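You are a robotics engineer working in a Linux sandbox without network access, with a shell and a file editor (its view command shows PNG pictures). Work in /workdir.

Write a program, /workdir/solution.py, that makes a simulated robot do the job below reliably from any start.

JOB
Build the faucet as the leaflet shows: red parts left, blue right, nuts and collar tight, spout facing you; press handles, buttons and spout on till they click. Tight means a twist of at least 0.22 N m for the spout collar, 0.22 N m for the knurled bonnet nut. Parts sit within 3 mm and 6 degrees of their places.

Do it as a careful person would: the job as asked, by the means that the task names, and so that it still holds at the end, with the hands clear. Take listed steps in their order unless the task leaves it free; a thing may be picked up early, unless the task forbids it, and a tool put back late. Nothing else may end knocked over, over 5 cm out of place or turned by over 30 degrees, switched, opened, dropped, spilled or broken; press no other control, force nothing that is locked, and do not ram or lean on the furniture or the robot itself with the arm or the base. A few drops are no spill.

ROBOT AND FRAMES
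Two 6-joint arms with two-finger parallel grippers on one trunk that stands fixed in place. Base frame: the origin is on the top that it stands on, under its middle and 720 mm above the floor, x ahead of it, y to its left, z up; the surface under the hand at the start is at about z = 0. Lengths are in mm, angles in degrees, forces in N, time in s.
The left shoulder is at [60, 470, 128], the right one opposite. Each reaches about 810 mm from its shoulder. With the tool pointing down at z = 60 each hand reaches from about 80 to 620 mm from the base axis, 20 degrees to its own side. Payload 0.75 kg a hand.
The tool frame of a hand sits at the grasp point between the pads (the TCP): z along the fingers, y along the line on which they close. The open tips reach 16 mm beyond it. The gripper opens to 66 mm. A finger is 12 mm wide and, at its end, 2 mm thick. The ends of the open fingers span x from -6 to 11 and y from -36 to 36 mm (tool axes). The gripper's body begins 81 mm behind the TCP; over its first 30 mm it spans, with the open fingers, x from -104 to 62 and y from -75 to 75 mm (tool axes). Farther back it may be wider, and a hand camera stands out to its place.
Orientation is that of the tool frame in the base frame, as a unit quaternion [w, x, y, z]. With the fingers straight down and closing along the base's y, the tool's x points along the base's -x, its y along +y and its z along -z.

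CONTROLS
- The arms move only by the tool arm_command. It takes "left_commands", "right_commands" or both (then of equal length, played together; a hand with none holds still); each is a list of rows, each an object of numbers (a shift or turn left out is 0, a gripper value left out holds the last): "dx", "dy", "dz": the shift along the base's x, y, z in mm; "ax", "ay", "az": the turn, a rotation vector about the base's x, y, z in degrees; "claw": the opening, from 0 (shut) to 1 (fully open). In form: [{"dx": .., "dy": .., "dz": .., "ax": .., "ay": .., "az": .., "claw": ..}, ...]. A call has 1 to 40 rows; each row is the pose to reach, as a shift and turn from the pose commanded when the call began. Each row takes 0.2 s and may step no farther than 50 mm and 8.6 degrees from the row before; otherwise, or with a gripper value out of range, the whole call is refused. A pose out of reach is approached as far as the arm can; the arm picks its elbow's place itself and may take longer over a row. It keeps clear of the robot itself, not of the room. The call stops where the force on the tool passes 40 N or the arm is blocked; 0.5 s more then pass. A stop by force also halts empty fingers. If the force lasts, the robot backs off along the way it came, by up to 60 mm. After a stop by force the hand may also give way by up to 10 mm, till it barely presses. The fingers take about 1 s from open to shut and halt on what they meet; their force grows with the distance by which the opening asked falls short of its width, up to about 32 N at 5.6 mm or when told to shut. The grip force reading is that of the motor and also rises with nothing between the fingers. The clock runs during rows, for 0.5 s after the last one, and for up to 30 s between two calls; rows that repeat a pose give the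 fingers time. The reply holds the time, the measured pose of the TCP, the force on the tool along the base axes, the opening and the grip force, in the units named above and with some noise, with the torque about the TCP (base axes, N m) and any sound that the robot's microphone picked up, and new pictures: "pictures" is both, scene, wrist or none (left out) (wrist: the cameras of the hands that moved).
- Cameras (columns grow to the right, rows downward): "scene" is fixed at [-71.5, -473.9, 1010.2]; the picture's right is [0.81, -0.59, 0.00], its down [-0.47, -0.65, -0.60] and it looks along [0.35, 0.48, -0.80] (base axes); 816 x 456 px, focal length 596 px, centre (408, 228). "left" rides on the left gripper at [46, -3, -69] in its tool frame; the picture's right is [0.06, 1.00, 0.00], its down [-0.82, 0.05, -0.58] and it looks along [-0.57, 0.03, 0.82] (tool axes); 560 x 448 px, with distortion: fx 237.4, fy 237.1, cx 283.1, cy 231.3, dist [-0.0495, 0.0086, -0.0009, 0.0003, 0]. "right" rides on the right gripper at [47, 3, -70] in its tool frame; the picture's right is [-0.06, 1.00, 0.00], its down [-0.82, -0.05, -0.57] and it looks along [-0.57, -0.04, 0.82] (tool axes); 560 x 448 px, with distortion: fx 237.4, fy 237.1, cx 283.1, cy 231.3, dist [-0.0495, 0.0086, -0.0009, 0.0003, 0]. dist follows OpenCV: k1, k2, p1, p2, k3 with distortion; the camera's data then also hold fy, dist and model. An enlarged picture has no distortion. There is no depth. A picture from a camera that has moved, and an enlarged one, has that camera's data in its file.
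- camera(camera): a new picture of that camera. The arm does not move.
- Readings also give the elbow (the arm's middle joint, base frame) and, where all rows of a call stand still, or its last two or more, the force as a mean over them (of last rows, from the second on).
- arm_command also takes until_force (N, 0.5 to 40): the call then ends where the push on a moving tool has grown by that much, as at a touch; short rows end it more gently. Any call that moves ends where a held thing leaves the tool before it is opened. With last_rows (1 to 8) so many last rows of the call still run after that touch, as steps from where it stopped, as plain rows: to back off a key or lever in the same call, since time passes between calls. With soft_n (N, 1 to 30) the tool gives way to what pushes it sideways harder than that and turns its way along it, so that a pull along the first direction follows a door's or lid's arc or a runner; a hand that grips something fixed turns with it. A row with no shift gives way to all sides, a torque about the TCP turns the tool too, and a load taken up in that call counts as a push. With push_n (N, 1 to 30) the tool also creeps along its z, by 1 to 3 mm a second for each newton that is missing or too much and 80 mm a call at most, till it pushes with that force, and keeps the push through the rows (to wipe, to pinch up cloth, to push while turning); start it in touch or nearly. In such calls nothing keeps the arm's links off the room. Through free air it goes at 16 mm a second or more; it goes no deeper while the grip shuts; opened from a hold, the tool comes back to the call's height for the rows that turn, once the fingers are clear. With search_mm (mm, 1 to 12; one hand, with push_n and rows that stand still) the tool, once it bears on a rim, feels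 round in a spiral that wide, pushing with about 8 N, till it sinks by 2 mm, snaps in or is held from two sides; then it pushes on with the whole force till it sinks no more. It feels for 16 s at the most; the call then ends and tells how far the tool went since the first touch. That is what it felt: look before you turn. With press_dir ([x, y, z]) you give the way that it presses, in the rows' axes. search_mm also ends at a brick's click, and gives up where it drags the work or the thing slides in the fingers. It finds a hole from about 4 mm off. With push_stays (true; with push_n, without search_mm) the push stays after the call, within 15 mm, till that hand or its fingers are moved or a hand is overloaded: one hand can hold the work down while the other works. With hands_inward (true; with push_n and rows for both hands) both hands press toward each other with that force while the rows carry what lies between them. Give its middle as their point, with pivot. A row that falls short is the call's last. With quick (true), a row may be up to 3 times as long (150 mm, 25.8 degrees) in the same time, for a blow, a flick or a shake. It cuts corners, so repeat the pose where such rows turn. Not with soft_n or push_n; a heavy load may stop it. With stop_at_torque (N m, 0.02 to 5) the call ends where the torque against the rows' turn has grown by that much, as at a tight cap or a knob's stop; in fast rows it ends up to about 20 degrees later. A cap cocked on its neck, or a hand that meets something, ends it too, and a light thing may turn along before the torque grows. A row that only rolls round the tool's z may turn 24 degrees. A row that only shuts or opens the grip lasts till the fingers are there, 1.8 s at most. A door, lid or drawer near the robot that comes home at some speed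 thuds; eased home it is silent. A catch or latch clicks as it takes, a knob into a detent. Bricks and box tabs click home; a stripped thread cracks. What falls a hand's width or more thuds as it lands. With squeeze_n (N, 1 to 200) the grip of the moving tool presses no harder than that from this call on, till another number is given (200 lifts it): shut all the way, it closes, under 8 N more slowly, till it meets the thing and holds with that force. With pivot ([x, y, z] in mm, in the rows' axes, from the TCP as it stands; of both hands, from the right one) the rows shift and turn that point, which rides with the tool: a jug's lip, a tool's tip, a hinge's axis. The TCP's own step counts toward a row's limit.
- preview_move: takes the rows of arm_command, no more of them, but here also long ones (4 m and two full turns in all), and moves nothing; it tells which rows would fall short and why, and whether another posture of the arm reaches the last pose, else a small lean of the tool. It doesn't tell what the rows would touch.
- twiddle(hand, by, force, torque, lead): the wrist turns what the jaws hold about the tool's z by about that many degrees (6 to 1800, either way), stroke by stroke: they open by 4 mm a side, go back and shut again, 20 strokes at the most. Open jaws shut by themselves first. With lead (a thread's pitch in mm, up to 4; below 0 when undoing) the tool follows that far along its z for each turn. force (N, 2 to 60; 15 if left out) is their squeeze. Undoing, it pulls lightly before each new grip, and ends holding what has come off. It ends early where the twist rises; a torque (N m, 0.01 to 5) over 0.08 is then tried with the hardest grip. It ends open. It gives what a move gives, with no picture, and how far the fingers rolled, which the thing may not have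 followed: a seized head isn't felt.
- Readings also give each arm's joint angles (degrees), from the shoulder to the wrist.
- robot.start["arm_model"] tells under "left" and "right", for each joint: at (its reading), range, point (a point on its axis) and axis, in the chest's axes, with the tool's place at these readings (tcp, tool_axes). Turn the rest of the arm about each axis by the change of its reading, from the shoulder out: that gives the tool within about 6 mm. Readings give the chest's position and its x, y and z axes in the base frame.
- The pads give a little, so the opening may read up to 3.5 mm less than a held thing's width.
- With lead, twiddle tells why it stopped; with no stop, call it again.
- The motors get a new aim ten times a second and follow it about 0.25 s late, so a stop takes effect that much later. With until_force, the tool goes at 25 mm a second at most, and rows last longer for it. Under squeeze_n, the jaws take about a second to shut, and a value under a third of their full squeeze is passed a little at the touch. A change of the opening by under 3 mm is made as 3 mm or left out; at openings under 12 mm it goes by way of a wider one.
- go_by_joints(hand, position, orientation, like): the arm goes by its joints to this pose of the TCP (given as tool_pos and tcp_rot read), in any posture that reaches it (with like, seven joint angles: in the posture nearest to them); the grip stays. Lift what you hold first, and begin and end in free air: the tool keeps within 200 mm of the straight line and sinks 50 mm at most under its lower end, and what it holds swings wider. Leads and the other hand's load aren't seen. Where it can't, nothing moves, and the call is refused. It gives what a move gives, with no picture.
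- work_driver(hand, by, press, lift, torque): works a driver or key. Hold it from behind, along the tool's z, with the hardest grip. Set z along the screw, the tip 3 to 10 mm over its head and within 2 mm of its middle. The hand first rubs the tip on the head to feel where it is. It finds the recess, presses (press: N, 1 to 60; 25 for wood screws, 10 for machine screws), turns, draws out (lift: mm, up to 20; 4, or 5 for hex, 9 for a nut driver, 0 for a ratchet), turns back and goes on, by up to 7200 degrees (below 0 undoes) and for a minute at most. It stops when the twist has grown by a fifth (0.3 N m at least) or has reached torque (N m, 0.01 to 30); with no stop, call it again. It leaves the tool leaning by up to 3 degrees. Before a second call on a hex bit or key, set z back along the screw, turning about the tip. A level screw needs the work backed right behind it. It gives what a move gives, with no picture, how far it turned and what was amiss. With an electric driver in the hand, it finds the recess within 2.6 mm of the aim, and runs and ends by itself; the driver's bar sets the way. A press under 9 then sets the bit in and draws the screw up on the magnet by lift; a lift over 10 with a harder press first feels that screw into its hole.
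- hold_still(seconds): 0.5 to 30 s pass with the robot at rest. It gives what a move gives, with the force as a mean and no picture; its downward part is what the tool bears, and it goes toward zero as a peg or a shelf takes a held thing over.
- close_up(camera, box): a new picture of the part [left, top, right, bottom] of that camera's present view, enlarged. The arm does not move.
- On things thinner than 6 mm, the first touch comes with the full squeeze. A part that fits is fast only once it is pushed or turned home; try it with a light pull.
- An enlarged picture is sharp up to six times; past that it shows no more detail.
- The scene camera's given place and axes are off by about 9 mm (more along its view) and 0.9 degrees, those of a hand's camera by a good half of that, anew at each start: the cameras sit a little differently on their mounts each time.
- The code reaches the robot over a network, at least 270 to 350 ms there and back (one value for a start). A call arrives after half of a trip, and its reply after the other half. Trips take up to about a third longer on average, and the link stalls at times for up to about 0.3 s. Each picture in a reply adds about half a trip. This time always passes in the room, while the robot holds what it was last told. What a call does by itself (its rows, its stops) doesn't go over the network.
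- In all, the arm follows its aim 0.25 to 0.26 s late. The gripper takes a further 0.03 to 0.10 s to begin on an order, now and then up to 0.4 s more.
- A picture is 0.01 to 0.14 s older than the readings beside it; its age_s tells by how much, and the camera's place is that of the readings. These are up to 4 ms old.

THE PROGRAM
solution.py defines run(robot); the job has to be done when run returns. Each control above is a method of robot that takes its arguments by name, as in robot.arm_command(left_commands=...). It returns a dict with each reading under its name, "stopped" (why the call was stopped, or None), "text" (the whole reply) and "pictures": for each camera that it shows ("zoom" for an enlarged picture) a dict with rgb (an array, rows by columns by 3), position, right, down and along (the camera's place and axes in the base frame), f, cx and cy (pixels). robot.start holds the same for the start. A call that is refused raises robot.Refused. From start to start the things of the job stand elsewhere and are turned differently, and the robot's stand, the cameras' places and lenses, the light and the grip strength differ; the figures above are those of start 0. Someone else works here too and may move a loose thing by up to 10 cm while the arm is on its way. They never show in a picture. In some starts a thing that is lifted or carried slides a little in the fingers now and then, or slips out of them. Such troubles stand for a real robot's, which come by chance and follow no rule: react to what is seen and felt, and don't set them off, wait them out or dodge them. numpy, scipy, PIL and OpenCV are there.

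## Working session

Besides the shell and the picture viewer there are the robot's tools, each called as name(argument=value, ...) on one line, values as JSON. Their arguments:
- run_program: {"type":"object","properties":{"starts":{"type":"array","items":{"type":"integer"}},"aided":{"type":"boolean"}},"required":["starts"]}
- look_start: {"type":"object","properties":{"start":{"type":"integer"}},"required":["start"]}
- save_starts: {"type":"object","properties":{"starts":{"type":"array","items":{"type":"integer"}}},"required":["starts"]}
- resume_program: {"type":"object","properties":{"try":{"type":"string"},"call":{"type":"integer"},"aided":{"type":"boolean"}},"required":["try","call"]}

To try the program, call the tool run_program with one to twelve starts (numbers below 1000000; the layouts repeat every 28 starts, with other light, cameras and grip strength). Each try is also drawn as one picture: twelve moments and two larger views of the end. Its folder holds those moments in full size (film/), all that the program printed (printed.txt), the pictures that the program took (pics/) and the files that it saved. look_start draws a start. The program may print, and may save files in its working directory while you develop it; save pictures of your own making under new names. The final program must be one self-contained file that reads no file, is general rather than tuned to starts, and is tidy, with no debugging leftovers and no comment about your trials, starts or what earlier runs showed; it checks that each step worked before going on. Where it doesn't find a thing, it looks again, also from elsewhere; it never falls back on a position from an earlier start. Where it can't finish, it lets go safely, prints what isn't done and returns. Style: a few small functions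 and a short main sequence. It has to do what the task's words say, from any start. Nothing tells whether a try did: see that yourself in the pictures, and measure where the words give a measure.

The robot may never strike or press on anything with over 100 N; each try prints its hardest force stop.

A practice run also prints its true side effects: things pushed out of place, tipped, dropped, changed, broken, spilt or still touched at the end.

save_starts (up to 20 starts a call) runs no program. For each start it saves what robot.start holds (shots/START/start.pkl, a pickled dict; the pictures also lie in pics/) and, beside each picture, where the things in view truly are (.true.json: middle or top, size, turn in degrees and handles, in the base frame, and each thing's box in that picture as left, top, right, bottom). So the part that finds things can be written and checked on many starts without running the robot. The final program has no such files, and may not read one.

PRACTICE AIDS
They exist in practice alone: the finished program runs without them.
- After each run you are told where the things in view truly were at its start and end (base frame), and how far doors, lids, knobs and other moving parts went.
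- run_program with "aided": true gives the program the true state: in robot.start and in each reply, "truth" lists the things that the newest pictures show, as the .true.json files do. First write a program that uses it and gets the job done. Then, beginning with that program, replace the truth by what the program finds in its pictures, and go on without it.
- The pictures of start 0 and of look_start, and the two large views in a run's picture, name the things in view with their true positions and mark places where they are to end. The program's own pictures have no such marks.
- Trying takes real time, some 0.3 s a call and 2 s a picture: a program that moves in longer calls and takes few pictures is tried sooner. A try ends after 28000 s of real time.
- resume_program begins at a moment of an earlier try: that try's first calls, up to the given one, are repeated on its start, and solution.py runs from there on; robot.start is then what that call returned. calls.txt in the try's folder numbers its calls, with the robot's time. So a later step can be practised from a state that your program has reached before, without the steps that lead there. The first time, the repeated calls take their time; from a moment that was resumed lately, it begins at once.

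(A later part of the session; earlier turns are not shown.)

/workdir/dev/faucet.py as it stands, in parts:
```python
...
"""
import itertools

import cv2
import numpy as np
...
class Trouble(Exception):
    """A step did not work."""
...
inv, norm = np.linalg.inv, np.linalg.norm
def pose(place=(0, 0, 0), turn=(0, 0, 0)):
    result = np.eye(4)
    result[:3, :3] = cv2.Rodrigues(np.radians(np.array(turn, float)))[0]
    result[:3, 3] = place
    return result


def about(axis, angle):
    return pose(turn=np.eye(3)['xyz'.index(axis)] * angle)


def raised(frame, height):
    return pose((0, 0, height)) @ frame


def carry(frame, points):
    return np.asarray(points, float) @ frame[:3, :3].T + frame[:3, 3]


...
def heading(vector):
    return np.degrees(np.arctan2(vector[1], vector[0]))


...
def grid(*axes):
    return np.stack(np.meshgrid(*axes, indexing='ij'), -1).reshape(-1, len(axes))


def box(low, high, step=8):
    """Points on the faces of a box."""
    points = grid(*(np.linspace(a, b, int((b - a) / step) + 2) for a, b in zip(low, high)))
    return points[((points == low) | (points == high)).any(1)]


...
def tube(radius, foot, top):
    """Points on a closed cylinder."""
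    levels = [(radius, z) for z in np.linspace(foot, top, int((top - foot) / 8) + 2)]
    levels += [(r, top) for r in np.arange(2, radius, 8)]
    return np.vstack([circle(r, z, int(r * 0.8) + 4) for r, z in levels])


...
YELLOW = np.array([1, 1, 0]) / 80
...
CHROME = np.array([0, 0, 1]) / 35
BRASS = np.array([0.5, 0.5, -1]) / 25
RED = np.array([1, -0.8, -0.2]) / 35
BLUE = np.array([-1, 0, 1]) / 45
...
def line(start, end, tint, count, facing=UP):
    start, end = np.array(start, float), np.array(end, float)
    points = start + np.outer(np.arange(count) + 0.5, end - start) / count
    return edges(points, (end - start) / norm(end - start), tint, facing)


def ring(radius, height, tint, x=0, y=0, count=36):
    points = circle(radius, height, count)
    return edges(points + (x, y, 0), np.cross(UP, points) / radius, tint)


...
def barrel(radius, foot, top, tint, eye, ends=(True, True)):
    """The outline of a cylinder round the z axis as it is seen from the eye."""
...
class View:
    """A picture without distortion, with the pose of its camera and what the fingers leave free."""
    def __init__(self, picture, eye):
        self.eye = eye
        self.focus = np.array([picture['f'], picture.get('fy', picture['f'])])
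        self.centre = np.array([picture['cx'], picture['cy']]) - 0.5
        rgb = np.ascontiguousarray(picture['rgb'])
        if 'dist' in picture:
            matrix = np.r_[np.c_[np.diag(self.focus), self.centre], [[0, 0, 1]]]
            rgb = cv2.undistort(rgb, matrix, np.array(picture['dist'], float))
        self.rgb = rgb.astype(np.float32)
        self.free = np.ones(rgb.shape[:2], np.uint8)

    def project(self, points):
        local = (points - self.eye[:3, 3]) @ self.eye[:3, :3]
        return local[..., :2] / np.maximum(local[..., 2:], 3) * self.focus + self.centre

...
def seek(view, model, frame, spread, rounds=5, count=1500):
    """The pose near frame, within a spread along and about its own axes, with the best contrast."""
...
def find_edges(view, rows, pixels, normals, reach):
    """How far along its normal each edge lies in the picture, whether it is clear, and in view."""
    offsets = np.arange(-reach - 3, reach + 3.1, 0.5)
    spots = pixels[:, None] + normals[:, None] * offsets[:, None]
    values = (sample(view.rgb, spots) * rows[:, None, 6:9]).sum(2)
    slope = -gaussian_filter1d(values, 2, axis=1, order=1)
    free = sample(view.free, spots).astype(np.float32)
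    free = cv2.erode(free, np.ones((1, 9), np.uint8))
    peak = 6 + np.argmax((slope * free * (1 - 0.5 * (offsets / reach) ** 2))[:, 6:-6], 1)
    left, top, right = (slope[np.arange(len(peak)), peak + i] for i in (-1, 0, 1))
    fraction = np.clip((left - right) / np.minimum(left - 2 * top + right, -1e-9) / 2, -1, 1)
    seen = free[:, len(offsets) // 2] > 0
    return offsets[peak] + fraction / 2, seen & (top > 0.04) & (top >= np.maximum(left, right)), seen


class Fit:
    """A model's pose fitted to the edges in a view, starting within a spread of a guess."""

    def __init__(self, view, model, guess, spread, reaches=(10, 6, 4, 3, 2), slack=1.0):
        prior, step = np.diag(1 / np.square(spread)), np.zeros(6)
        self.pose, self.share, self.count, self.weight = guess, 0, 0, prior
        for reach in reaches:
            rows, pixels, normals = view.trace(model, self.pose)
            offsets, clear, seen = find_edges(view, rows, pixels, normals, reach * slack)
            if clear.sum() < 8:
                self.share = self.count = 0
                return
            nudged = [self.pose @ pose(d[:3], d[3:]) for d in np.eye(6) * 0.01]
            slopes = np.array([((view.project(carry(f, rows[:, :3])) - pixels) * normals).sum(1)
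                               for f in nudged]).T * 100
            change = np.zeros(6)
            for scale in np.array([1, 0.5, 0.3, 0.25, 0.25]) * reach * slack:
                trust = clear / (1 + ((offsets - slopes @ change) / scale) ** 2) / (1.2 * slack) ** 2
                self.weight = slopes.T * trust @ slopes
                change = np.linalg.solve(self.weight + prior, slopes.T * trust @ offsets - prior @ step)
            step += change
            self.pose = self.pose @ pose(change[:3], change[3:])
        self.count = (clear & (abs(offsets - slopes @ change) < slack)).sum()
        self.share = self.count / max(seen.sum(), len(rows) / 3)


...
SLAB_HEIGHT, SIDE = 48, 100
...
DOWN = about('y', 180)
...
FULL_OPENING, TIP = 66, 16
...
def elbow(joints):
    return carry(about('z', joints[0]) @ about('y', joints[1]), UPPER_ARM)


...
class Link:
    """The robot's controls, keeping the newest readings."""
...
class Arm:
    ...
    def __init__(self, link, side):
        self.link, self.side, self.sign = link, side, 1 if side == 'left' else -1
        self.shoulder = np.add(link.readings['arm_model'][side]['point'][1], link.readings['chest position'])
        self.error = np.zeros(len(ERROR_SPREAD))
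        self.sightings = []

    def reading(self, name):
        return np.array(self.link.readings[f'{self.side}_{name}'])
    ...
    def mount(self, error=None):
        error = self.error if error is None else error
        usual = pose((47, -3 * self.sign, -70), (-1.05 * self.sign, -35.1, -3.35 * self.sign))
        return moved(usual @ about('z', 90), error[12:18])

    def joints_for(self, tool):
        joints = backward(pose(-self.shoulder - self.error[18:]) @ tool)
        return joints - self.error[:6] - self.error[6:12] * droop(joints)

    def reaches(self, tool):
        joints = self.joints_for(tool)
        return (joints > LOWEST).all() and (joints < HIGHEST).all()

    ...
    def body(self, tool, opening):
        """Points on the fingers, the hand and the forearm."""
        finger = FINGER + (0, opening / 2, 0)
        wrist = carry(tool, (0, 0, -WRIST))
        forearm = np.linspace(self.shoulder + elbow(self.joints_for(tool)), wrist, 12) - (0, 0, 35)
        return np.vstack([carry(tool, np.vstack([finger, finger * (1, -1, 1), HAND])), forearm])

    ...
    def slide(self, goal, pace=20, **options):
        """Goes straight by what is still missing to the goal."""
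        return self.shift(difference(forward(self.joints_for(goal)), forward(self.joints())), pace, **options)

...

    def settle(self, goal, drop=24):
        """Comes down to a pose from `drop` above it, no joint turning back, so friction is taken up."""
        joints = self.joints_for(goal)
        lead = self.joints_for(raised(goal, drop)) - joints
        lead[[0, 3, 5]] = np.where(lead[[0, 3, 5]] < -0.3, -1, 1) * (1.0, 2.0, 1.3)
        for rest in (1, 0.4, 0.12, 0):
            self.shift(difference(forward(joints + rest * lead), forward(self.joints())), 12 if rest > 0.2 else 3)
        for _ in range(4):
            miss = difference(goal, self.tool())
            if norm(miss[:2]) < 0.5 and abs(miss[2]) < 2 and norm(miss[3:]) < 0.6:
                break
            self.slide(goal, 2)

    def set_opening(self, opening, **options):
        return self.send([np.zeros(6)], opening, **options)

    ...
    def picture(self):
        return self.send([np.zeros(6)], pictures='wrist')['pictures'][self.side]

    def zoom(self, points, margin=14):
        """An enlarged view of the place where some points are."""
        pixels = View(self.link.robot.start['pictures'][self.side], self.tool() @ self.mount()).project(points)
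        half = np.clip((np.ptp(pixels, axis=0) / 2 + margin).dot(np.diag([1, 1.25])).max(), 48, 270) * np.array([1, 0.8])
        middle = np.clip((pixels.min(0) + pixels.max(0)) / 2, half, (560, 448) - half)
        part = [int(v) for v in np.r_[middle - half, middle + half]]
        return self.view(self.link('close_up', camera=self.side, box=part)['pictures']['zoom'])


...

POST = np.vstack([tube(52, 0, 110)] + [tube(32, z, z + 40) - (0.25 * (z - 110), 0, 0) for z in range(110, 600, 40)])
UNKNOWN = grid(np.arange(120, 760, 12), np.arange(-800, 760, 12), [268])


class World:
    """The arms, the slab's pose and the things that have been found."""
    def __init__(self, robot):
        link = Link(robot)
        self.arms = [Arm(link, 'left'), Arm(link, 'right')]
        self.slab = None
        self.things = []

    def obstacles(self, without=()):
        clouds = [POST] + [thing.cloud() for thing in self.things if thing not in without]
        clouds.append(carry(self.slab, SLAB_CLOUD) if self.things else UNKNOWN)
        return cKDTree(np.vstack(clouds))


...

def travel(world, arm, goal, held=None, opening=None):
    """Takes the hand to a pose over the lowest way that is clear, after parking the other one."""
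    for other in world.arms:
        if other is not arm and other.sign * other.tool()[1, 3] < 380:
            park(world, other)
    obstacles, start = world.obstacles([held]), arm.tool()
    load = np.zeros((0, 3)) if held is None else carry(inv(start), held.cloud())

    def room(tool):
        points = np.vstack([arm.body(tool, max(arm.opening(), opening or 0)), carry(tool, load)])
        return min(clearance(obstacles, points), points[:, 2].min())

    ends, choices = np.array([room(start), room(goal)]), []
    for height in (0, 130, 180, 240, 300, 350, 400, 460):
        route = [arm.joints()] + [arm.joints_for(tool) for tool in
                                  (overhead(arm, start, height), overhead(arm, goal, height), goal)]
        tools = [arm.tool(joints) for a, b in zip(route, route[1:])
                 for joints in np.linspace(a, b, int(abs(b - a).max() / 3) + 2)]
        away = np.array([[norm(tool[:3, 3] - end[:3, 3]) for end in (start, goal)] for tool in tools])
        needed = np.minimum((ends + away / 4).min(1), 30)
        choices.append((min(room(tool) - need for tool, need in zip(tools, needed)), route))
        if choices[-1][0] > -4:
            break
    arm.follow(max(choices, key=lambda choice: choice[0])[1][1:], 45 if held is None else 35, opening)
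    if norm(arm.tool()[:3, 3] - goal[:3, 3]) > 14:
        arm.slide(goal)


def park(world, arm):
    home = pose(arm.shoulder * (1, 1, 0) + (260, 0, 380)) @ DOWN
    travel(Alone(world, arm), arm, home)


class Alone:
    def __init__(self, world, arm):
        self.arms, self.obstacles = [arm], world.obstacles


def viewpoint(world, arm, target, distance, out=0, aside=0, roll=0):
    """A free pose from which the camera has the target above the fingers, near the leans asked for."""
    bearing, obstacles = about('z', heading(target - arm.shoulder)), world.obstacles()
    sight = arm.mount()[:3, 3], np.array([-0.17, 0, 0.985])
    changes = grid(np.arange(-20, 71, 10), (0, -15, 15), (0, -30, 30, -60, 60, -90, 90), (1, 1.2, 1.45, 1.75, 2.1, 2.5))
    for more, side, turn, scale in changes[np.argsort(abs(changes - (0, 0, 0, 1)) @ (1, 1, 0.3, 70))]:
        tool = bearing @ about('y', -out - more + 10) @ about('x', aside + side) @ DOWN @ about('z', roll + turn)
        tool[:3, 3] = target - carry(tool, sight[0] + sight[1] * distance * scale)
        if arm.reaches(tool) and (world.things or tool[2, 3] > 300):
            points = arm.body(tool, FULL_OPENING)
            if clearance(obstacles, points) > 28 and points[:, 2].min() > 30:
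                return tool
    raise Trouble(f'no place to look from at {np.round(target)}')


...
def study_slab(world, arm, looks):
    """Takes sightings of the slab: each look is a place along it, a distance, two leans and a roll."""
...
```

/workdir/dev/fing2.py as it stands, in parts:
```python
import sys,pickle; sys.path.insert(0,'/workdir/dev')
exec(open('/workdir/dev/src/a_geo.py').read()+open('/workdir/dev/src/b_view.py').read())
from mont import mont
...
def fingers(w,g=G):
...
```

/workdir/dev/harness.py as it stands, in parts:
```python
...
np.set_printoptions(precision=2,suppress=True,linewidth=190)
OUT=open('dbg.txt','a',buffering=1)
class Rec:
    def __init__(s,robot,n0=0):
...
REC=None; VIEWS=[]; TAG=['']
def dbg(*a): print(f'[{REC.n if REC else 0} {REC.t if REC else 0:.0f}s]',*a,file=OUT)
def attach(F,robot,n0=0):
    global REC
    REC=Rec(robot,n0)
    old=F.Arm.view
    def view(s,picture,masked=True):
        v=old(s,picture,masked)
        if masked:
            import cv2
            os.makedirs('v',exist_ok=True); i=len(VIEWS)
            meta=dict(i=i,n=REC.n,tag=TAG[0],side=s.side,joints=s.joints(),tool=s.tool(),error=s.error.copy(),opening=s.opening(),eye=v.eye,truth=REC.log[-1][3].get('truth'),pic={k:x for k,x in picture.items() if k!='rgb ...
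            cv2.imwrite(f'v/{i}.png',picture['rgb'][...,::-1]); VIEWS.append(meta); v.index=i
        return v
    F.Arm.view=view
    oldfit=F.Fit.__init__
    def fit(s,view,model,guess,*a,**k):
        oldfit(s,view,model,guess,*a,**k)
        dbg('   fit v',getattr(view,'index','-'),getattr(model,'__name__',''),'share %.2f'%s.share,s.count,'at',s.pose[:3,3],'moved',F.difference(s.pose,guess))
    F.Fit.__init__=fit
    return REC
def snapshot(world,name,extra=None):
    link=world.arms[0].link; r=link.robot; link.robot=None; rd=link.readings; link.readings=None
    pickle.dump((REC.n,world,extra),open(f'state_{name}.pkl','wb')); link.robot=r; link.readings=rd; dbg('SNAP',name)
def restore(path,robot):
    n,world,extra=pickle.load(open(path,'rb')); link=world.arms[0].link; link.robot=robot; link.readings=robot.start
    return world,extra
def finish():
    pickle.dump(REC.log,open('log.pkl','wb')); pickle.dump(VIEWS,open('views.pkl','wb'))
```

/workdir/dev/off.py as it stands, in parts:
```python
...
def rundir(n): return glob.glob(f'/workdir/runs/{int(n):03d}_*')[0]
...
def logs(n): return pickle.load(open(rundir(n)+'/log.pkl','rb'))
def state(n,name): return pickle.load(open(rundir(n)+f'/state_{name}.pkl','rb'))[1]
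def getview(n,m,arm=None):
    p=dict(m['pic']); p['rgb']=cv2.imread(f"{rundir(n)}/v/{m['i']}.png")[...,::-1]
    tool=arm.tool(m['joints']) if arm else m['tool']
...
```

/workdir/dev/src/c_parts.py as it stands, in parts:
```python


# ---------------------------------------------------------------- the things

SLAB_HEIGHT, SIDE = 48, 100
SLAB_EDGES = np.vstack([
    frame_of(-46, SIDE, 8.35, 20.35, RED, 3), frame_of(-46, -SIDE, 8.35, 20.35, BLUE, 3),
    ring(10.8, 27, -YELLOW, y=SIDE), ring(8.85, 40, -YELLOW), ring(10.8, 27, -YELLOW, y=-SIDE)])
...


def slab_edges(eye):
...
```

View /workdir/out/a.jpg

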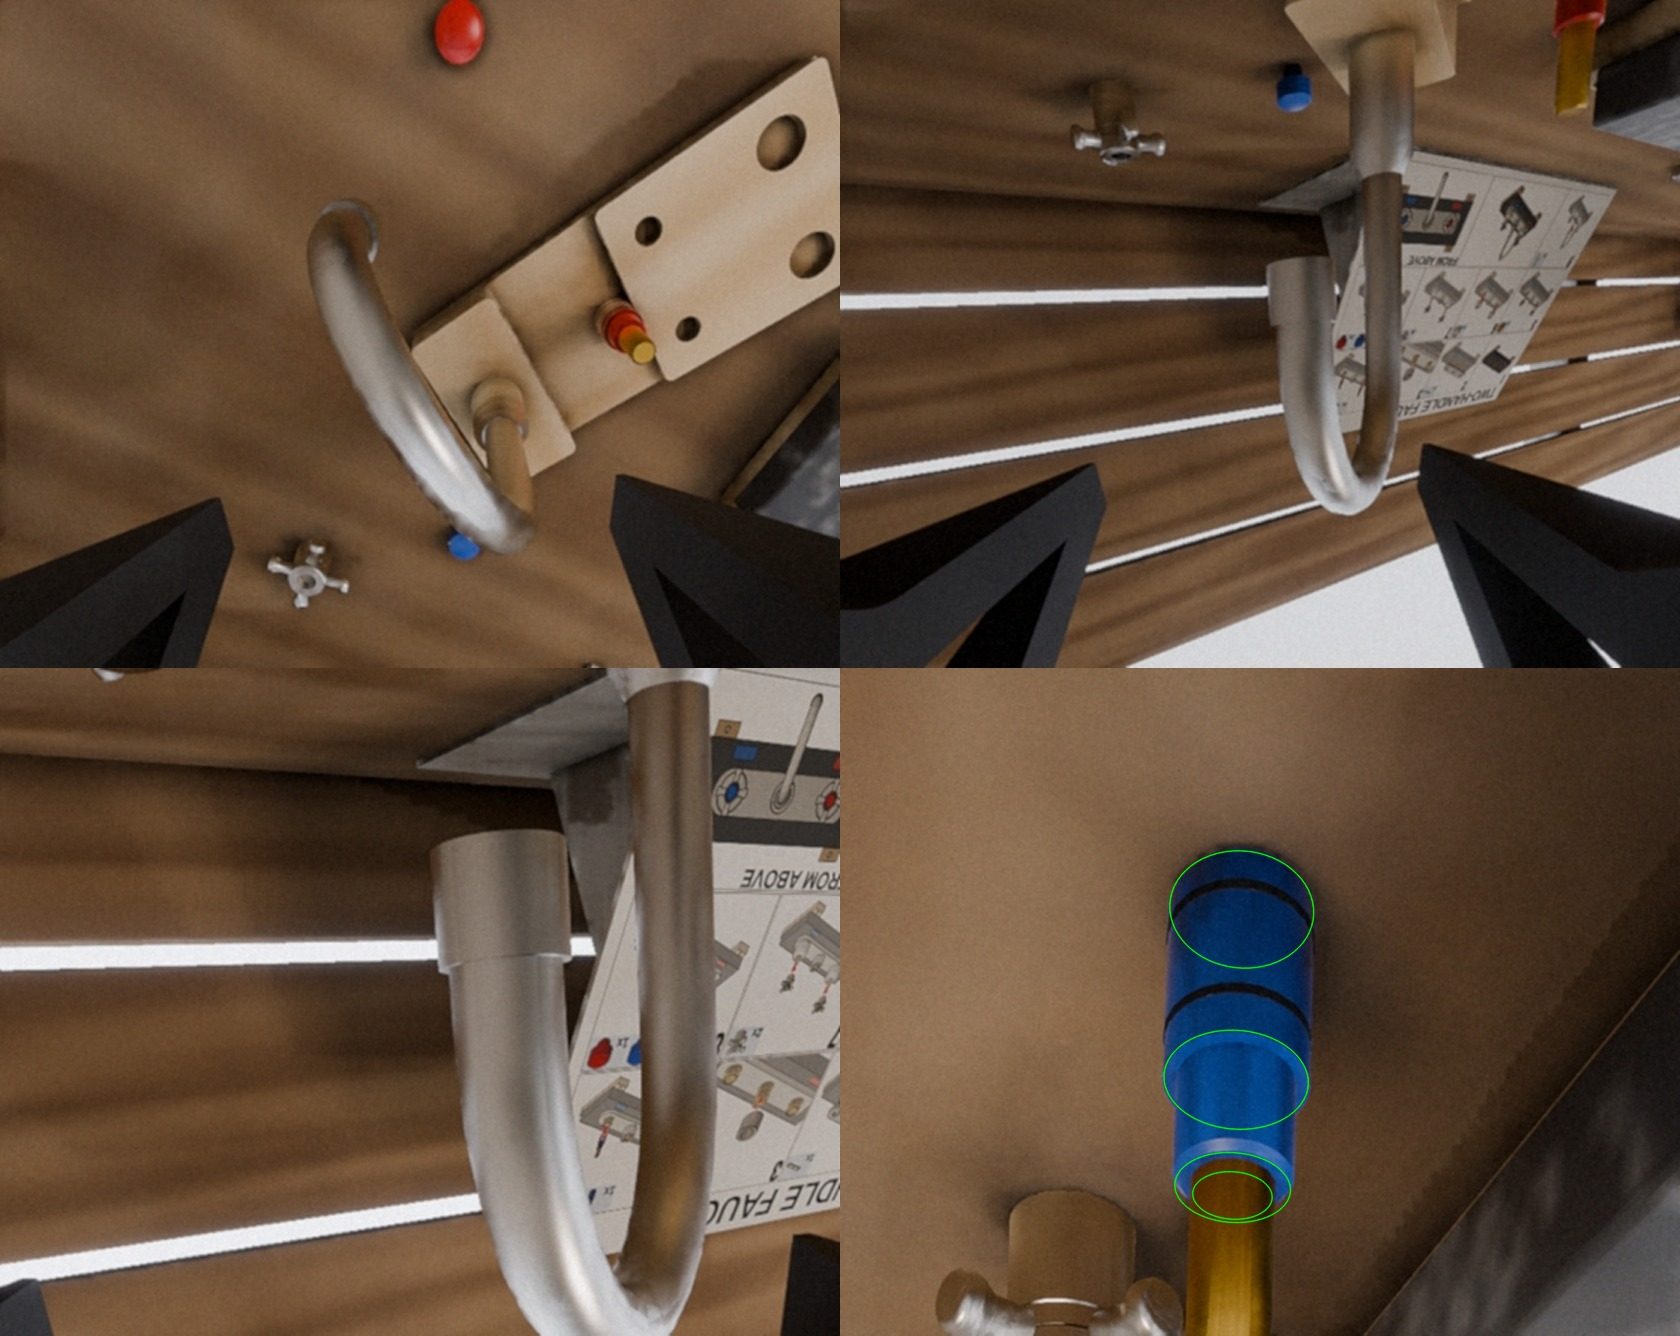

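```bash
cd /workdir/dev/src; cat >> c_parts.py <<'E'


def plate_edges(eye):
    """The plate's x axis points to its square end."""
    round_end = ring(27.4, 12, CHROME, x=-107)[10:27]
    corners = ring(11.4, 12, CHROME, x=123, y=16, count=16)[1:4], ring(11.4, 12, CHROME, x=123, y=-16, count=16)[13:]
    sides = [line((-105 * s, -27.4 * s, 12), (105 * s, -27.4 * s, 12), CHROME, 24) for s in (1, -1)]
    holes = [ring(15.7, 12, -CHROME, x=x, count=24) for x in (-SIDE, 0, SIDE)]
    return np.vstack([round_end, *corners, *sides, *holes, line((134.4, -15, 12), (134.4, 15, 12), CHROME, 6)])


def collar_edges(eye):
    return np.vstack([ring(14.5, 28, -CHROME, count=48), ring(20, 28, CHROME, count=48)])


def nut_edges(eye):
    return np.vstack([ring(8.8, 19, -YELLOW), barrel(18.7, 0.5, 18.3, BRASS, eye)])


def dome_edges(eye):
    return ring(9.1, 32, -CHROME, count=48)


def handle_edges(eye):
    arms = [line(*carry(about('z', angle), [(14, 3.3 * s, 28), (22, 3.3 * s, 28)])[::-s], CHROME, 4)
            for angle in (0, 90, 180, 270) for s in (1, -1)]
    return np.vstack([ring(12, 34, CHROME, count=48), *arms])


def cartridge_edges(tint):
    return lambda eye: np.vstack([barrel(10, 1, 25, tint, eye, (True, False)), ring(4.7, 66, YELLOW, count=24),
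                                  barrel(8.1, 27, 38, tint, eye, (False, False))])


def button_edges(tint):
    return lambda eye: barrel(10.4, 11, 16.5, tint, eye)


def spout_axis(step):
    """The middle line of the spout, from the top of its sleeve to its outlet, which lies toward x."""
    arc = np.arange(0, np.pi, step / 55)
    riser, outlet = np.arange(72, 155, step), np.arange(155, 120, -step)
    x, z = np.r_[0 * riser, 55 - 55 * np.cos(arc), 110 + 0 * outlet], np.r_[riser, 155 + 55 * np.sin(arc), outlet]
    return np.c_[x, 0 * x, z]


@dataclass(eq=False)
class Kind:
    name: str
    cloud: np.ndarray
    edges: object = None
    width: float = 0        # between the fingers
    grip: float = 0         # height at which the middle of the pads goes
    offset: float = 3.5     # of its axis along the tool's x
    spins: tuple = ()       # turns of the hand about its axis that suit it; none for a round thing

    @property
    def height(self):
        return self.cloud[:, 2].max()


def cartridge(name, tint):
    return Kind(name, np.vstack([tube(10, 0, 39), tube(6, 39, 66)]), cartridge_edges(tint), 12, 52)


def button(name, tint):
    return Kind(name, np.vstack([tube(6, 0, 11), tube(10.5, 11, 18.5)]), button_edges(tint), 21, 19.5)


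PLATE = Kind('deck plate', box((-135, -28, 0), (135, 28, 12)), plate_edges, 56, 11, spins=(0, 180))
COLLAR = Kind('collar', tube(21, 0, 28), collar_edges, 42, 16, 0)
NUT = Kind('nut', tube(19, 0, 19), nut_edges, 38, 13, 0)
DOME = Kind('dome', tube(24.5, 0, 32), dome_edges, 49, 15)
HANDLE = Kind('handle', np.vstack([tube(12.5, 0, 34), box((-29, -5, 22), (29, 5, 32)), box((-5, -29, 22), (5, 29, 32))]),
              handle_edges, 25, 30, 4, (45, 135, 225, 315))
RED_CARTRIDGE, BLUE_CARTRIDGE = cartridge('red cartridge', RED), cartridge('blue cartridge', BLUE)
RED_BUTTON, BLUE_BUTTON = button('red button', RED), button('blue button', BLUE)
SPOUT = Kind('spout', np.vstack([tube(8, 0, 29), tube(14, 29, 72)]
                                + [spout_axis(7) + 10 * d for d in np.r_[np.eye(3), -np.eye(3)]]), None, 20, 150)
BLOCK = Kind('block', np.vstack([box((-110, -50, 0), (110, 50, 12)), box((-110, -50, 12), (-10, 50, 30)),
                                 box((55, -35, 12), (105, 35, 39))]))
LEAFLET = Kind('leaflet', np.array([(x, y, 265 - 2.75 * abs(x - 96)) for x, y in
                                    grid(np.arange(0, 193, 3), np.arange(-210, 211, 10))]))


class Thing:
    def __init__(self, kind, frame):
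        self.kind, self.pose, self.fitted = kind, frame, False

    def cloud(self):
        return carry(self.pose, self.kind.cloud)
E
python3 - <<'E'
s=open('a_geo.py').read().replace("import itertools\n","import itertools\nfrom dataclasses import dataclass\n"); open('a_geo.py','w').write(s)
s=open('b_view.py').read()
s=s.replace("        self.free = np.ones(rgb.shape[:2], np.uint8)\n","        self.free = np.ones(rgb.shape[:2], np.uint8)\n        self.grain = min(np.sqrt(picture['f'] / 237), 2)\n")
s=s.replace("offsets = np.arange(-reach - 3, reach + 3.1, 0.5)\n    spots = pixels[:, None] + normals[:, None] * offsets[:, None]","offsets = np.arange(-reach - 3, reach + 3.1, 0.5)\n    spots = pixels[:, None] + normals[:, None] * offsets[:, None] * view.grain")
s=s.replace(", slack=1.0)",")").replace("reach * slack","reach").replace("for f in nudged]).T * 100","for f in nudged]).T * 100 / view.grain").replace(" / (1.2 * slack) ** 2"," / 1.5").replace("< slack)","< 1)")
s=s.replace("1.5, 5)","1.5, 5 * view.grain)")
open('b_view.py','w').write(s)
s=open('e_world.py').read()
s=s.replace("""POST = np.vstack([tube(52, 0, 110)] + [tube(32, z, z + 40) - (0.25 * (z - 110), 0, 0) for z in range(110, 600, 40)])
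""","""POST = np.vstack([tube(52, 0, 110)] + [tube(32, z, z + 40) - (0.25 * (z - 110), 0, 0) for z in range(110, 600, 40)])
ARM_BASE = np.vstack([tube(102, 0, 20), tube(58, 20, 80), tube(48, 80, 170)])
WALL = grid(np.arange(-100, 760, 12), [0], np.arange(0, 620, 12))
FENCE = grid([745], np.arange(-1000, 900, 12), np.arange(0, 620, 12))
""")
s=s.replace("        self.things = []\n","        self.things = []\n        self.wall = -585\n")
s=s.replace("""        clouds = [POST] + [thing""","""        clouds = [POST, FENCE, WALL + (0, self.wall, 0)] + [ARM_BASE + arm.shoulder * (1, 1, 0) for arm in self.arms]
        clouds += [thing""")
s=s.replace("forearm","forearm").replace("""        if other is not arm and other.sign * other.tool()[1, 3] < 380:
            park(world, other)
""","""        if other is not arm and other.sign * other.tool()[1, 3] < 380:
            park(world, other)
""")
s=s.replace("""    travel(Alone(world, arm), arm, home)


class Alone:
    def __init__(self, world, arm):
        self.arms, self.obstacles = [arm], world.obstacles
""","""    fly(world, arm, home)
""")
s=s.replace('''def travel(world, arm, goal, held=None, opening=None):
    """Takes the hand to a pose over the lowest way that is clear, after parking the other one."""
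    for other in world.arms:
        if other is not arm and other.sign * other.tool()[1, 3] < 380:
            park(world, other)
''','''def fly(world, arm, goal, held=None, opening=None):
    """Takes the hand to a pose over the lowest way that is clear."""
''')
s=s.replace('''def viewpoint(''','''def travel(world, arm, goal, held=None, opening=None):
    for other in world.arms:
        if other is not arm and other.sign * other.tool()[1, 3] < 380:
            park(world, other)
    fly(world, arm, goal, held, opening)


def viewpoint(''')
s=s.replace("(260, 0, 380)","(280, -20 * arm.sign, 350)")
open('e_world.py','w').write(s)
s=open('d_arm.py').read()
s=s.replace('''    def settle(self, goal, drop=24):
        """Comes down to a pose from `drop` above it, no joint turning back, so friction is taken up."""
        joints = self.joints_for(goal)
        lead = self.joints_for(raised(goal, drop)) - joints
''','''    def settle(self, start, goal):
        """Comes to the goal from about the start with no joint turning back, so that friction is taken up."""
        joints = self.joints_for(goal)
        lead = self.joints_for(start) - joints
''')
s=s.replace("np.linspace(self.shoulder + elbow(self.joints_for(tool)), wrist, 12) - (0, 0, 35)","np.linspace(self.shoulder + elbow(self.joints_for(tool)), wrist, 12)[2:] - (0, 0, 35)")
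open('d_arm.py','w').write(s)
E
cat > h_handle.py <<'E'


# ---------------------------------------------------------------- picking and placing

def grip_pose(kind, spin, lean):
    """The tool's pose in a thing's own frame."""
    return pose((0, 0, kind.grip)) @ about('z', spin) @ about('y', lean) @ DOWN @ pose((-kind.offset, 0, -8))


def backed(tool, distance):
    return tool @ pose((0, 0, -distance))


def awkwardness(arm, obstacles, tools, opening):
    """A cost for passing through some poses: high near obstacles, infinite out of reach."""
    cost = 0
    for tool in tools:
        if not arm.reaches(tool):
            return np.inf
        points, joints = arm.body(tool, opening), arm.joints_for(tool)
        gaps = np.minimum(obstacles.query(points, distance_upper_bound=45)[0], points[:, 2] + 1)
        cost += np.exp(-gaps / 4).sum() + 0.05 * np.exp(-gaps / 15).sum() + (joints[5] / 200) ** 2 + abs(joints[3]) / 100
    return cost / len(tools)


def open_width(kind):
    return min(kind.width + 22, FULL_OPENING)


def depth(kind):
    """How far the hand has to back off to be clear of a thing that it gripped."""
    return kind.height - kind.grip + 12


def best_spin(arm, obstacles, kind, frames, lean, spins):
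    """The least awkward of the ways to grip a thing that stands in any of some frames."""
    options = []
    for frame, spin in itertools.product(frames, spins):
        tool = frame @ grip_pose(kind, spin, lean)
        options.append((awkwardness(arm, obstacles, (tool, backed(tool, depth(kind) + 30)), open_width(kind)), spin))
    return min(options)


def measure(arm, thing, spread):
    """Fits a thing's pose in an enlarged picture; the spread is along and about its own axes."""
    view = arm.zoom(thing.cloud(), 14 + 2 * max(spread[:2]))
    guess = seek(view, thing.kind.edges, thing.pose, spread)
    return Fit(view, thing.kind.edges, guess, np.add(spread, 0.01))


def measure_held(arm, thing, hold):
    """The thing's pose in the tool's frame, by a look at it between the fingers."""
    thing.pose = arm.tool() @ hold
    fit = measure(arm, thing, (2, 2, 2, 2, 2, 2 * bool(thing.kind.spins)))
    return inv(arm.tool()) @ fit.pose


def pick(world, arm, thing, grip):
    kind = thing.kind
    for _ in range(3):
        travel(world, arm, backed(thing.pose @ grip, depth(kind) + 30), opening=open_width(kind))
        fit = measure(arm, thing, (5, 5, 1, 0.3, 0.3, 3 * bool(kind.spins)))
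        if fit.share < 0.4:
            raise Trouble(f'the {kind.name} is not where it was seen')
        shift, thing.pose = norm(fit.pose[:3, 3] - thing.pose[:3, 3]), fit.pose
        if shift < 15:
            break
    tool = thing.pose @ grip
    arm.settle(backed(tool, depth(kind) + 24), backed(tool, depth(kind)))
    arm.slide(backed(tool, 5), 6)
    arm.slide(tool, 2)
    arm.set_opening(0)
    return inv(arm.tool()) @ thing.pose
E
cat > /workdir/dev/stub.py <<'E'
import faucet as F, numpy as np, glob, json, os
from faucet import *
NAMES={'faucet deck plate':PLATE,'spout collar':COLLAR,'knurled bonnet nut':NUT,'handle dome':DOME,'cross handle':HANDLE,'red valve cartridge':RED_CARTRIDGE,'blue valve cartridge':BLUE_CARTRIDGE,'red index button':RED_BUTTON,'blue index button':BLUE_BUTTON,'gooseneck spout':SPOUT,'faucet parts block':BLOCK,'leaflet':LEAFLET}
def things_from(truths):
    out=[]
    for t in truths:
        k=NAMES.get(t['name']); c=np.array(t['centre'])
        if k is None: continue
        T=pose((c[0],c[1],t['foot_top_z'][0]),(0,0,t['yaw'] if k.spins or k in(BLOCK,LEAFLET,SPOUT) else 0))
        if k is LEAFLET: T=T@about('z',90)@pose((-96,0,0))
        if k is BLOCK: T=T@about('z',90)
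        if k is SPOUT: T=T@about('z',-90)@pose((-55,0,0))
        if not any(o.kind is k and norm(o.pose[:2,3]-T[:2,3])<15 for o in out): out.append(Thing(k,T))
    return out
def all_truth(R): return [t for l in R.log for t in (l[3].get('truth') or [])]+list(R.start.get('truth') or [])
def show(R,word):
    tr=R.close_up(camera='scene',box=[0,0,816,456]).get('truth') or []
    return [(t['name'],t['centre'],t['yaw'],t['tilt'],t['foot_top_z']) for t in tr if word in t['name']]
E
cat > /workdir/solution.py <<'E'
import sys; sys.path.insert(0,'/workdir/dev')
import harness as H, faucet as F, numpy as np, traceback, time, stub
from harness import dbg
from faucet import *
def run(robot):
    R=H.attach(F,robot); t0=time.time()
    try:
        w=F.World(R)
        for arm in w.arms[::-1]:
            H.TAG[0]='high'; F.study_slab(w,arm,F.HIGH_LOOKS); dbg(arm.side,arm.error,w.slab[:3,3],F.heading(w.slab[:,0]),time.time()-t0)
            H.TAG[0]='survey'; w.wall=w.slab[1,3]-700
            for b,r in ((-75,330),(-25,330),(25,330),(75,330),(60,560),(15,560),(-35,520)):
                b*=-arm.sign
                tg=arm.shoulder*(1,1,0)+r*np.array([np.cos(np.radians(b)),np.sin(np.radians(b)),0])
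                if tg[1]<w.wall: continue
                F.travel(w,arm,F.viewpoint(w,arm,tg,420,0 if r<400 else 15)); arm.view(arm.picture())
        w.things=stub.things_from(stub.all_truth(R)); dbg([(t.kind.name,t.pose[:3,3]) for t in w.things])
        for arm in w.arms:
            H.TAG[0]='low'; F.study_slab(w,arm,F.LOW_LOOKS); dbg(arm.side,arm.error,w.slab[:3,3],F.heading(w.slab[:,0]),time.time()-t0)
        park(w,arm)
        H.snapshot(w,'surveyed')
    except Exception: dbg(traceback.format_exc())
    dbg('real',time.time()-t0); H.finish()
E
cd /workdir; python3 - <<'E'
s=open('dev/harness.py').read()
s=s.replace('''def snapshot(world,name,extra=None):
    link=world.arms[0].link; r=link.robot; link.robot=None; rd=link.readings; link.readings=None
    pickle.dump((REC.n,world,extra),open(f'state_{name}.pkl','wb')); link.robot=r; link.readings=rd; dbg('SNAP',name)
def restore(path,robot):
    n,world,extra=pickle.load(open(path,'rb')); link=world.arms[0].link; link.robot=robot; link.readings=robot.start
    return world,extra
''','''class P(pickle.Pickler):
    def persistent_id(s,o):
        import faucet as F
        if isinstance(o,F.Kind): return ('kind',o.name)
        if isinstance(o,F.Link): return ('link','')
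def load(path,link=None):
    import faucet as F
    class U(pickle.Unpickler):
        def persistent_load(s,p): return link if p[0]=='link' else [k for k in vars(F).values() if isinstance(k,F.Kind) and k.name==p[1]][0]
    return U(open(path,'rb')).load()
def snapshot(world,name,extra=None):
    P(open(f'state_{name}.pkl','wb')).dump((REC.n,world,extra)); dbg('SNAP',name)
def restore(run,name,robot):
    import faucet as F, glob
    n,world,extra=load(glob.glob(f'/workdir/runs/{run:03d}_*')[0]+f'/state_{name}.pkl',F.Link(robot)); REC.n=n
    return world,extra
''')
open('dev/harness.py','w').write(s)
s=open('dev/off.py').read()
s=s.replace("def state(n,name): return pickle.load(open(rundir(n)+f'/state_{name}.pkl','rb'))[1]","import harness_load\n").replace("import harness_load\n","def state(n,name):\n    import harness\n    return harness.load(rundir(n)+f'/state_{name}.pkl')[1]")
open('dev/off.py','w').write(s)
s=open('dev/harness.py').read()
s=s.replace("OUT=open('dbg.txt','a',buffering=1)\n","OUT=None\n").replace("    global REC\n","    global REC,OUT\n    OUT=open('dbg.txt','a',buffering=1)\n")
open('dev/harness.py','w').write(s)
s=open('dev/src/d_arm.py').read()
s=s.replace("""        pixels = View(self.link.robot.start['pictures'][self.side], self.tool() @ self.mount()).project(points)
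""","""        local = carry(inv(self.tool() @ self.mount()), points)
        pixels = local[:, :2] / np.maximum(local[:, 2:], 3) * self.lens['f'] + (self.lens['cx'], self.lens['cy'])
""").replace("        self.sightings = []\n","        self.sightings = []\n        self.lens = {key: link.readings['pictures'][side][key] for key in ('f', 'cx', 'cy')}\n")
open('dev/src/d_arm.py','w').write(s)
E
python3 dev/build.py; python3 -c "
import sys; sys.path.insert(0,'dev'); import faucet, stub"
```

```text
(no output)
```

run_program(starts=[0], aided=true)

```text
start 0: the program ran to its end; ended at 228 s after 77 calls; force stops 0; side effects: none; picture: runs/013_start0/film.png
truly, at the start (base frame, mm): faucet deck plate middle [337.0, 312.0, 6.0], turned 7.0 degrees; red valve cartridge middle [285.0, -239.0, 45.0], turned -23.0 degrees; handle dome middle [17.0, 174.0, 16.0], turned -166.0 degrees; blue valve cartridge middle [179.0, 49.0, 33.0], turned -166.0 degrees; handle dome middle [42.0, 336.0, 16.0], turned 7.0 degrees; spout collar middle [446.0, 408.0, 14.0], turned -158.0 degrees; knurled bonnet nut middle [410.0, 571.0, 10.0], turned 143.0 degrees; cross handle middle [514.0, -337.0, 17.0], turned -85.0 degrees; knurled bonnet nut middle [295.0, 464.0, 10.0], turned -134.0 degrees; cross handle middle [170.0, -38.0, 17.0], turned 60.0 degrees; blue index button middle [451.0, -247.0, 9.0], turned -62.0 degrees; gooseneck spout middle [318.0, -328.0, 120.0], turned -31.0 degrees; faucet parts block middle [275.0, -236.0, 20.0], turned -121.0 degrees; leaflet middle [617.0, 107.0, 133.0], turned -92.0 degrees
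truly, at the end (base frame, mm): faucet deck plate middle [337.0, 312.0, 6.0], turned 7.0 degrees; red valve cartridge middle [285.0, -239.0, 45.0], turned -23.0 degrees; handle dome middle [17.0, 174.0, 16.0], turned -166.0 degrees; blue valve cartridge middle [179.0, 49.0, 33.0], turned -166.0 degrees; handle dome middle [42.0, 336.0, 16.0], turned 7.0 degrees; spout collar middle [446.0, 408.0, 14.0], turned -158.0 degrees; knurled bonnet nut middle [410.0, 571.0, 10.0], turned 143.0 degrees; cross handle middle [514.0, -337.0, 17.0], turned -85.0 degrees; red index button middle [215.0, -369.0, 9.0], turned -102.0 degrees; knurled bonnet nut middle [295.0, 464.0, 10.0], turned -134.0 degrees; cross handle middle [170.0, -38.0, 17.0], turned 60.0 degrees; blue index button middle [451.0, -247.0, 9.0], turned -62.0 degrees; gooseneck spout middle [318.0, -328.0, 120.0], turned -31.0 degrees; faucet parts block middle [275.0, -236.0, 20.0], turned -121.0 degrees
```

```bash
cd /workdir; cat runs/013_start0/dbg.txt; tail -2 runs/013_start0/calls.txt
```

```text
[3 6s]    fit v - <lambda> share 0.84 67 at [ 284.87 -126.66  332.45] moved [-0.39  0.07  0.64 -0.02 -0.03  0.08]
[3 6s]    fit v 0 slab_edges share 0.60 137 at [274.11  58.57  50.55] moved [ 0.01  1.63 -3.69  1.01  0.24  0.26]
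[5 13s]    fit v - <lambda> share 0.69 55 at [320.48 -95.79 363.82] moved [ 0.27 -0.85  0.94 -0.01  0.02  0.06]
[5 13s]    fit v 1 slab_edges share 0.54 142 at [281.6   58.07  56.35] moved [-0.01  0.75 -1.17  0.73 -0.74 -0.37]
[8 21s]    fit v 2 slab_edges share 0.62 148 at [282.34  57.05  46.24] moved [-0.58 -0.1   0.42  0.76  1.14  0.28]
[11 30s]    fit v 3 slab_edges share 0.64 167 at [279.8   59.36  46.99] moved [ 0.3   0.51 -2.71  0.85  0.27 -0.02]
[11 30s] right [ 0.33  0.38 -0.03 -0.63 -0.39  1.49 -0.   -0.06  0.03 -0.1  -0.36  0.    7.34  2.06 -9.13 -0.13  0.    0.28 -2.14  0.74 -0.63] [281.09  60.26  48.  ] -0.00221302556245017 14.258990287780762
[24 60s]    fit v - <lambda> share 0.81 65 at [235.47 106.56 323.09] moved [-0.04  0.21  0.35 -0.14  0.05 -0.12]
[24 60s]    fit v 9 slab_edges share 0.65 155 at [272.58  42.39  53.16] moved [-0.08  0.27  1.31  1.05 -0.05  0.34]
[26 66s]    fit v - <lambda> share 0.85 68 at [331.73 178.24 378.74] moved [ 0.08 -0.36 -0.48  0.04  0.05 -0.08]
[26 66s]    fit v 10 slab_edges share 0.65 148 at [284.75  58.37  49.59] moved [-0.07 -0.13 -1.1  -0.13 -0.29  0.14]
[29 75s]    fit v 11 slab_edges share 0.73 165 at [283.58  58.98  46.22] moved [-0.52 -0.23  1.5  -0.2   0.81 -0.44]
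[32 86s]    fit v 12 slab_edges share 0.69 193 at [282.64  60.5   48.45] moved [-0.02  0.48 -0.65  0.04 -0.56  0.03]
[32 86s] left [  0.03   0.52  -0.24   1.79   1.54  -0.53   0.    -0.07  -0.01   0.2   -0.02  -0.     5.07   3.54 -11.72  -0.29  -0.31  -0.09   0.09  -0.21  -0.28] [284.02  61.31  48.  ] 0.21282846929988222 40.86711549758911
[47 123s] [('deck plate', array([337., 312.,   0.])), ('red cartridge', array([ 285., -239.,   12.])), ('dome', array([ 17., 174.,   0.])), ('blue cartridge', array([179.,  49.,   0.])), ('dome', array([ 42., 336.,   0.])), ('collar', array([446., 408.,   0.])), ('nut', array([410., 571.,   0.])), ('handle', array([ 514., -337.,    0.])), ('nut', array([295., 464.,   0.])), ('handle', array([170., -38.,   0.])), ('blue button', array([ 451., -247.,    0.])), ('spout', array([ 346.33, -280.86,   10.  ])), ('block', array([ 275., -236.,    0.])), ('red button', array([ 215., -369.,    0.])), ('leaflet', array([521.06, 110.35,   0.  ]))]
[50 130s]    fit v 20 slab_edges share 0.72 161 at [283.64  61.88  47.19] moved [ 0.4   0.83 -0.08 -0.22  0.25 -0.07]
[52 138s]    fit v 21 slab_edges share 0.71 102 at [282.79  62.18  47.87] moved [ 0.12 -0.39  0.77  0.97  0.64 -0.17]
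[55 149s]    fit v 22 slab_edges share 0.75 91 at [283.4   62.63  48.16] moved [ 0.04 -0.67  0.92 -0.39  0.42  0.05]
[58 158s]    fit v 23 slab_edges share 0.71 115 at [282.78  62.16  47.85] moved [-0.25  0.23  0.02  0.04  1.    0.06]
[60 166s]    fit v 24 slab_edges share 0.60 136 at [282.47  62.51  47.71] moved [-0.09 -0.7  -0.27  0.24  0.32 -0.22]
[60 166s] left [ -0.08   0.39  -0.29   1.79   1.76  -0.86  -0.    -0.15   0.09   0.04   0.11  -0.     5.25   3.65 -11.83  -0.29  -0.3   -0.07   0.1   -0.51  -0.43] [282.26  62.59  48.  ] 0.41884764400421476 79.26422500610352
[64 181s]    fit v 25 slab_edges share 0.69 143 at [281.96  62.48  47.04] moved [ 0.07  0.41  0.13 -0.42  1.18 -0.17]
[66 189s]    fit v 26 slab_edges share 0.69 95 at [281.71  61.87  47.73] moved [-0.16 -0.77  0.31  0.52  0.96 -0.03]
[69 200s]    fit v 27 slab_edges share 0.49 67 at [282.24  62.73  47.45] moved [ 0.04  0.37 -0.16 -0.7  -0.08 -0.06]
[72 208s]    fit v 28 slab_edges share 0.64 103 at [281.92  61.9   47.86] moved [ 0.11  0.27 -1.41  0.85 -0.05  0.14]
[74 217s]    fit v 29 slab_edges share 0.57 133 at [282.39  63.12  47.71] moved [-0.2  -0.11 -0.25 -0.2   0.18 -0.02]
[74 217s] right [ 0.79  0.49 -0.02 -0.97 -0.55  1.57 -0.   -0.1  -0.07  0.03  0.07 -0.    7.23  1.96 -9.15 -0.01  0.01  0.06 -0.09  0.87 -0.13] [282.22  62.15  48.  ] 0.4195155997582662 106.39599370956421
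[77 228s] SNAP surveyed
[77 228s] real 109.50800204277039
76 227.2 s arm_command
77 228.3 s arm_command
```

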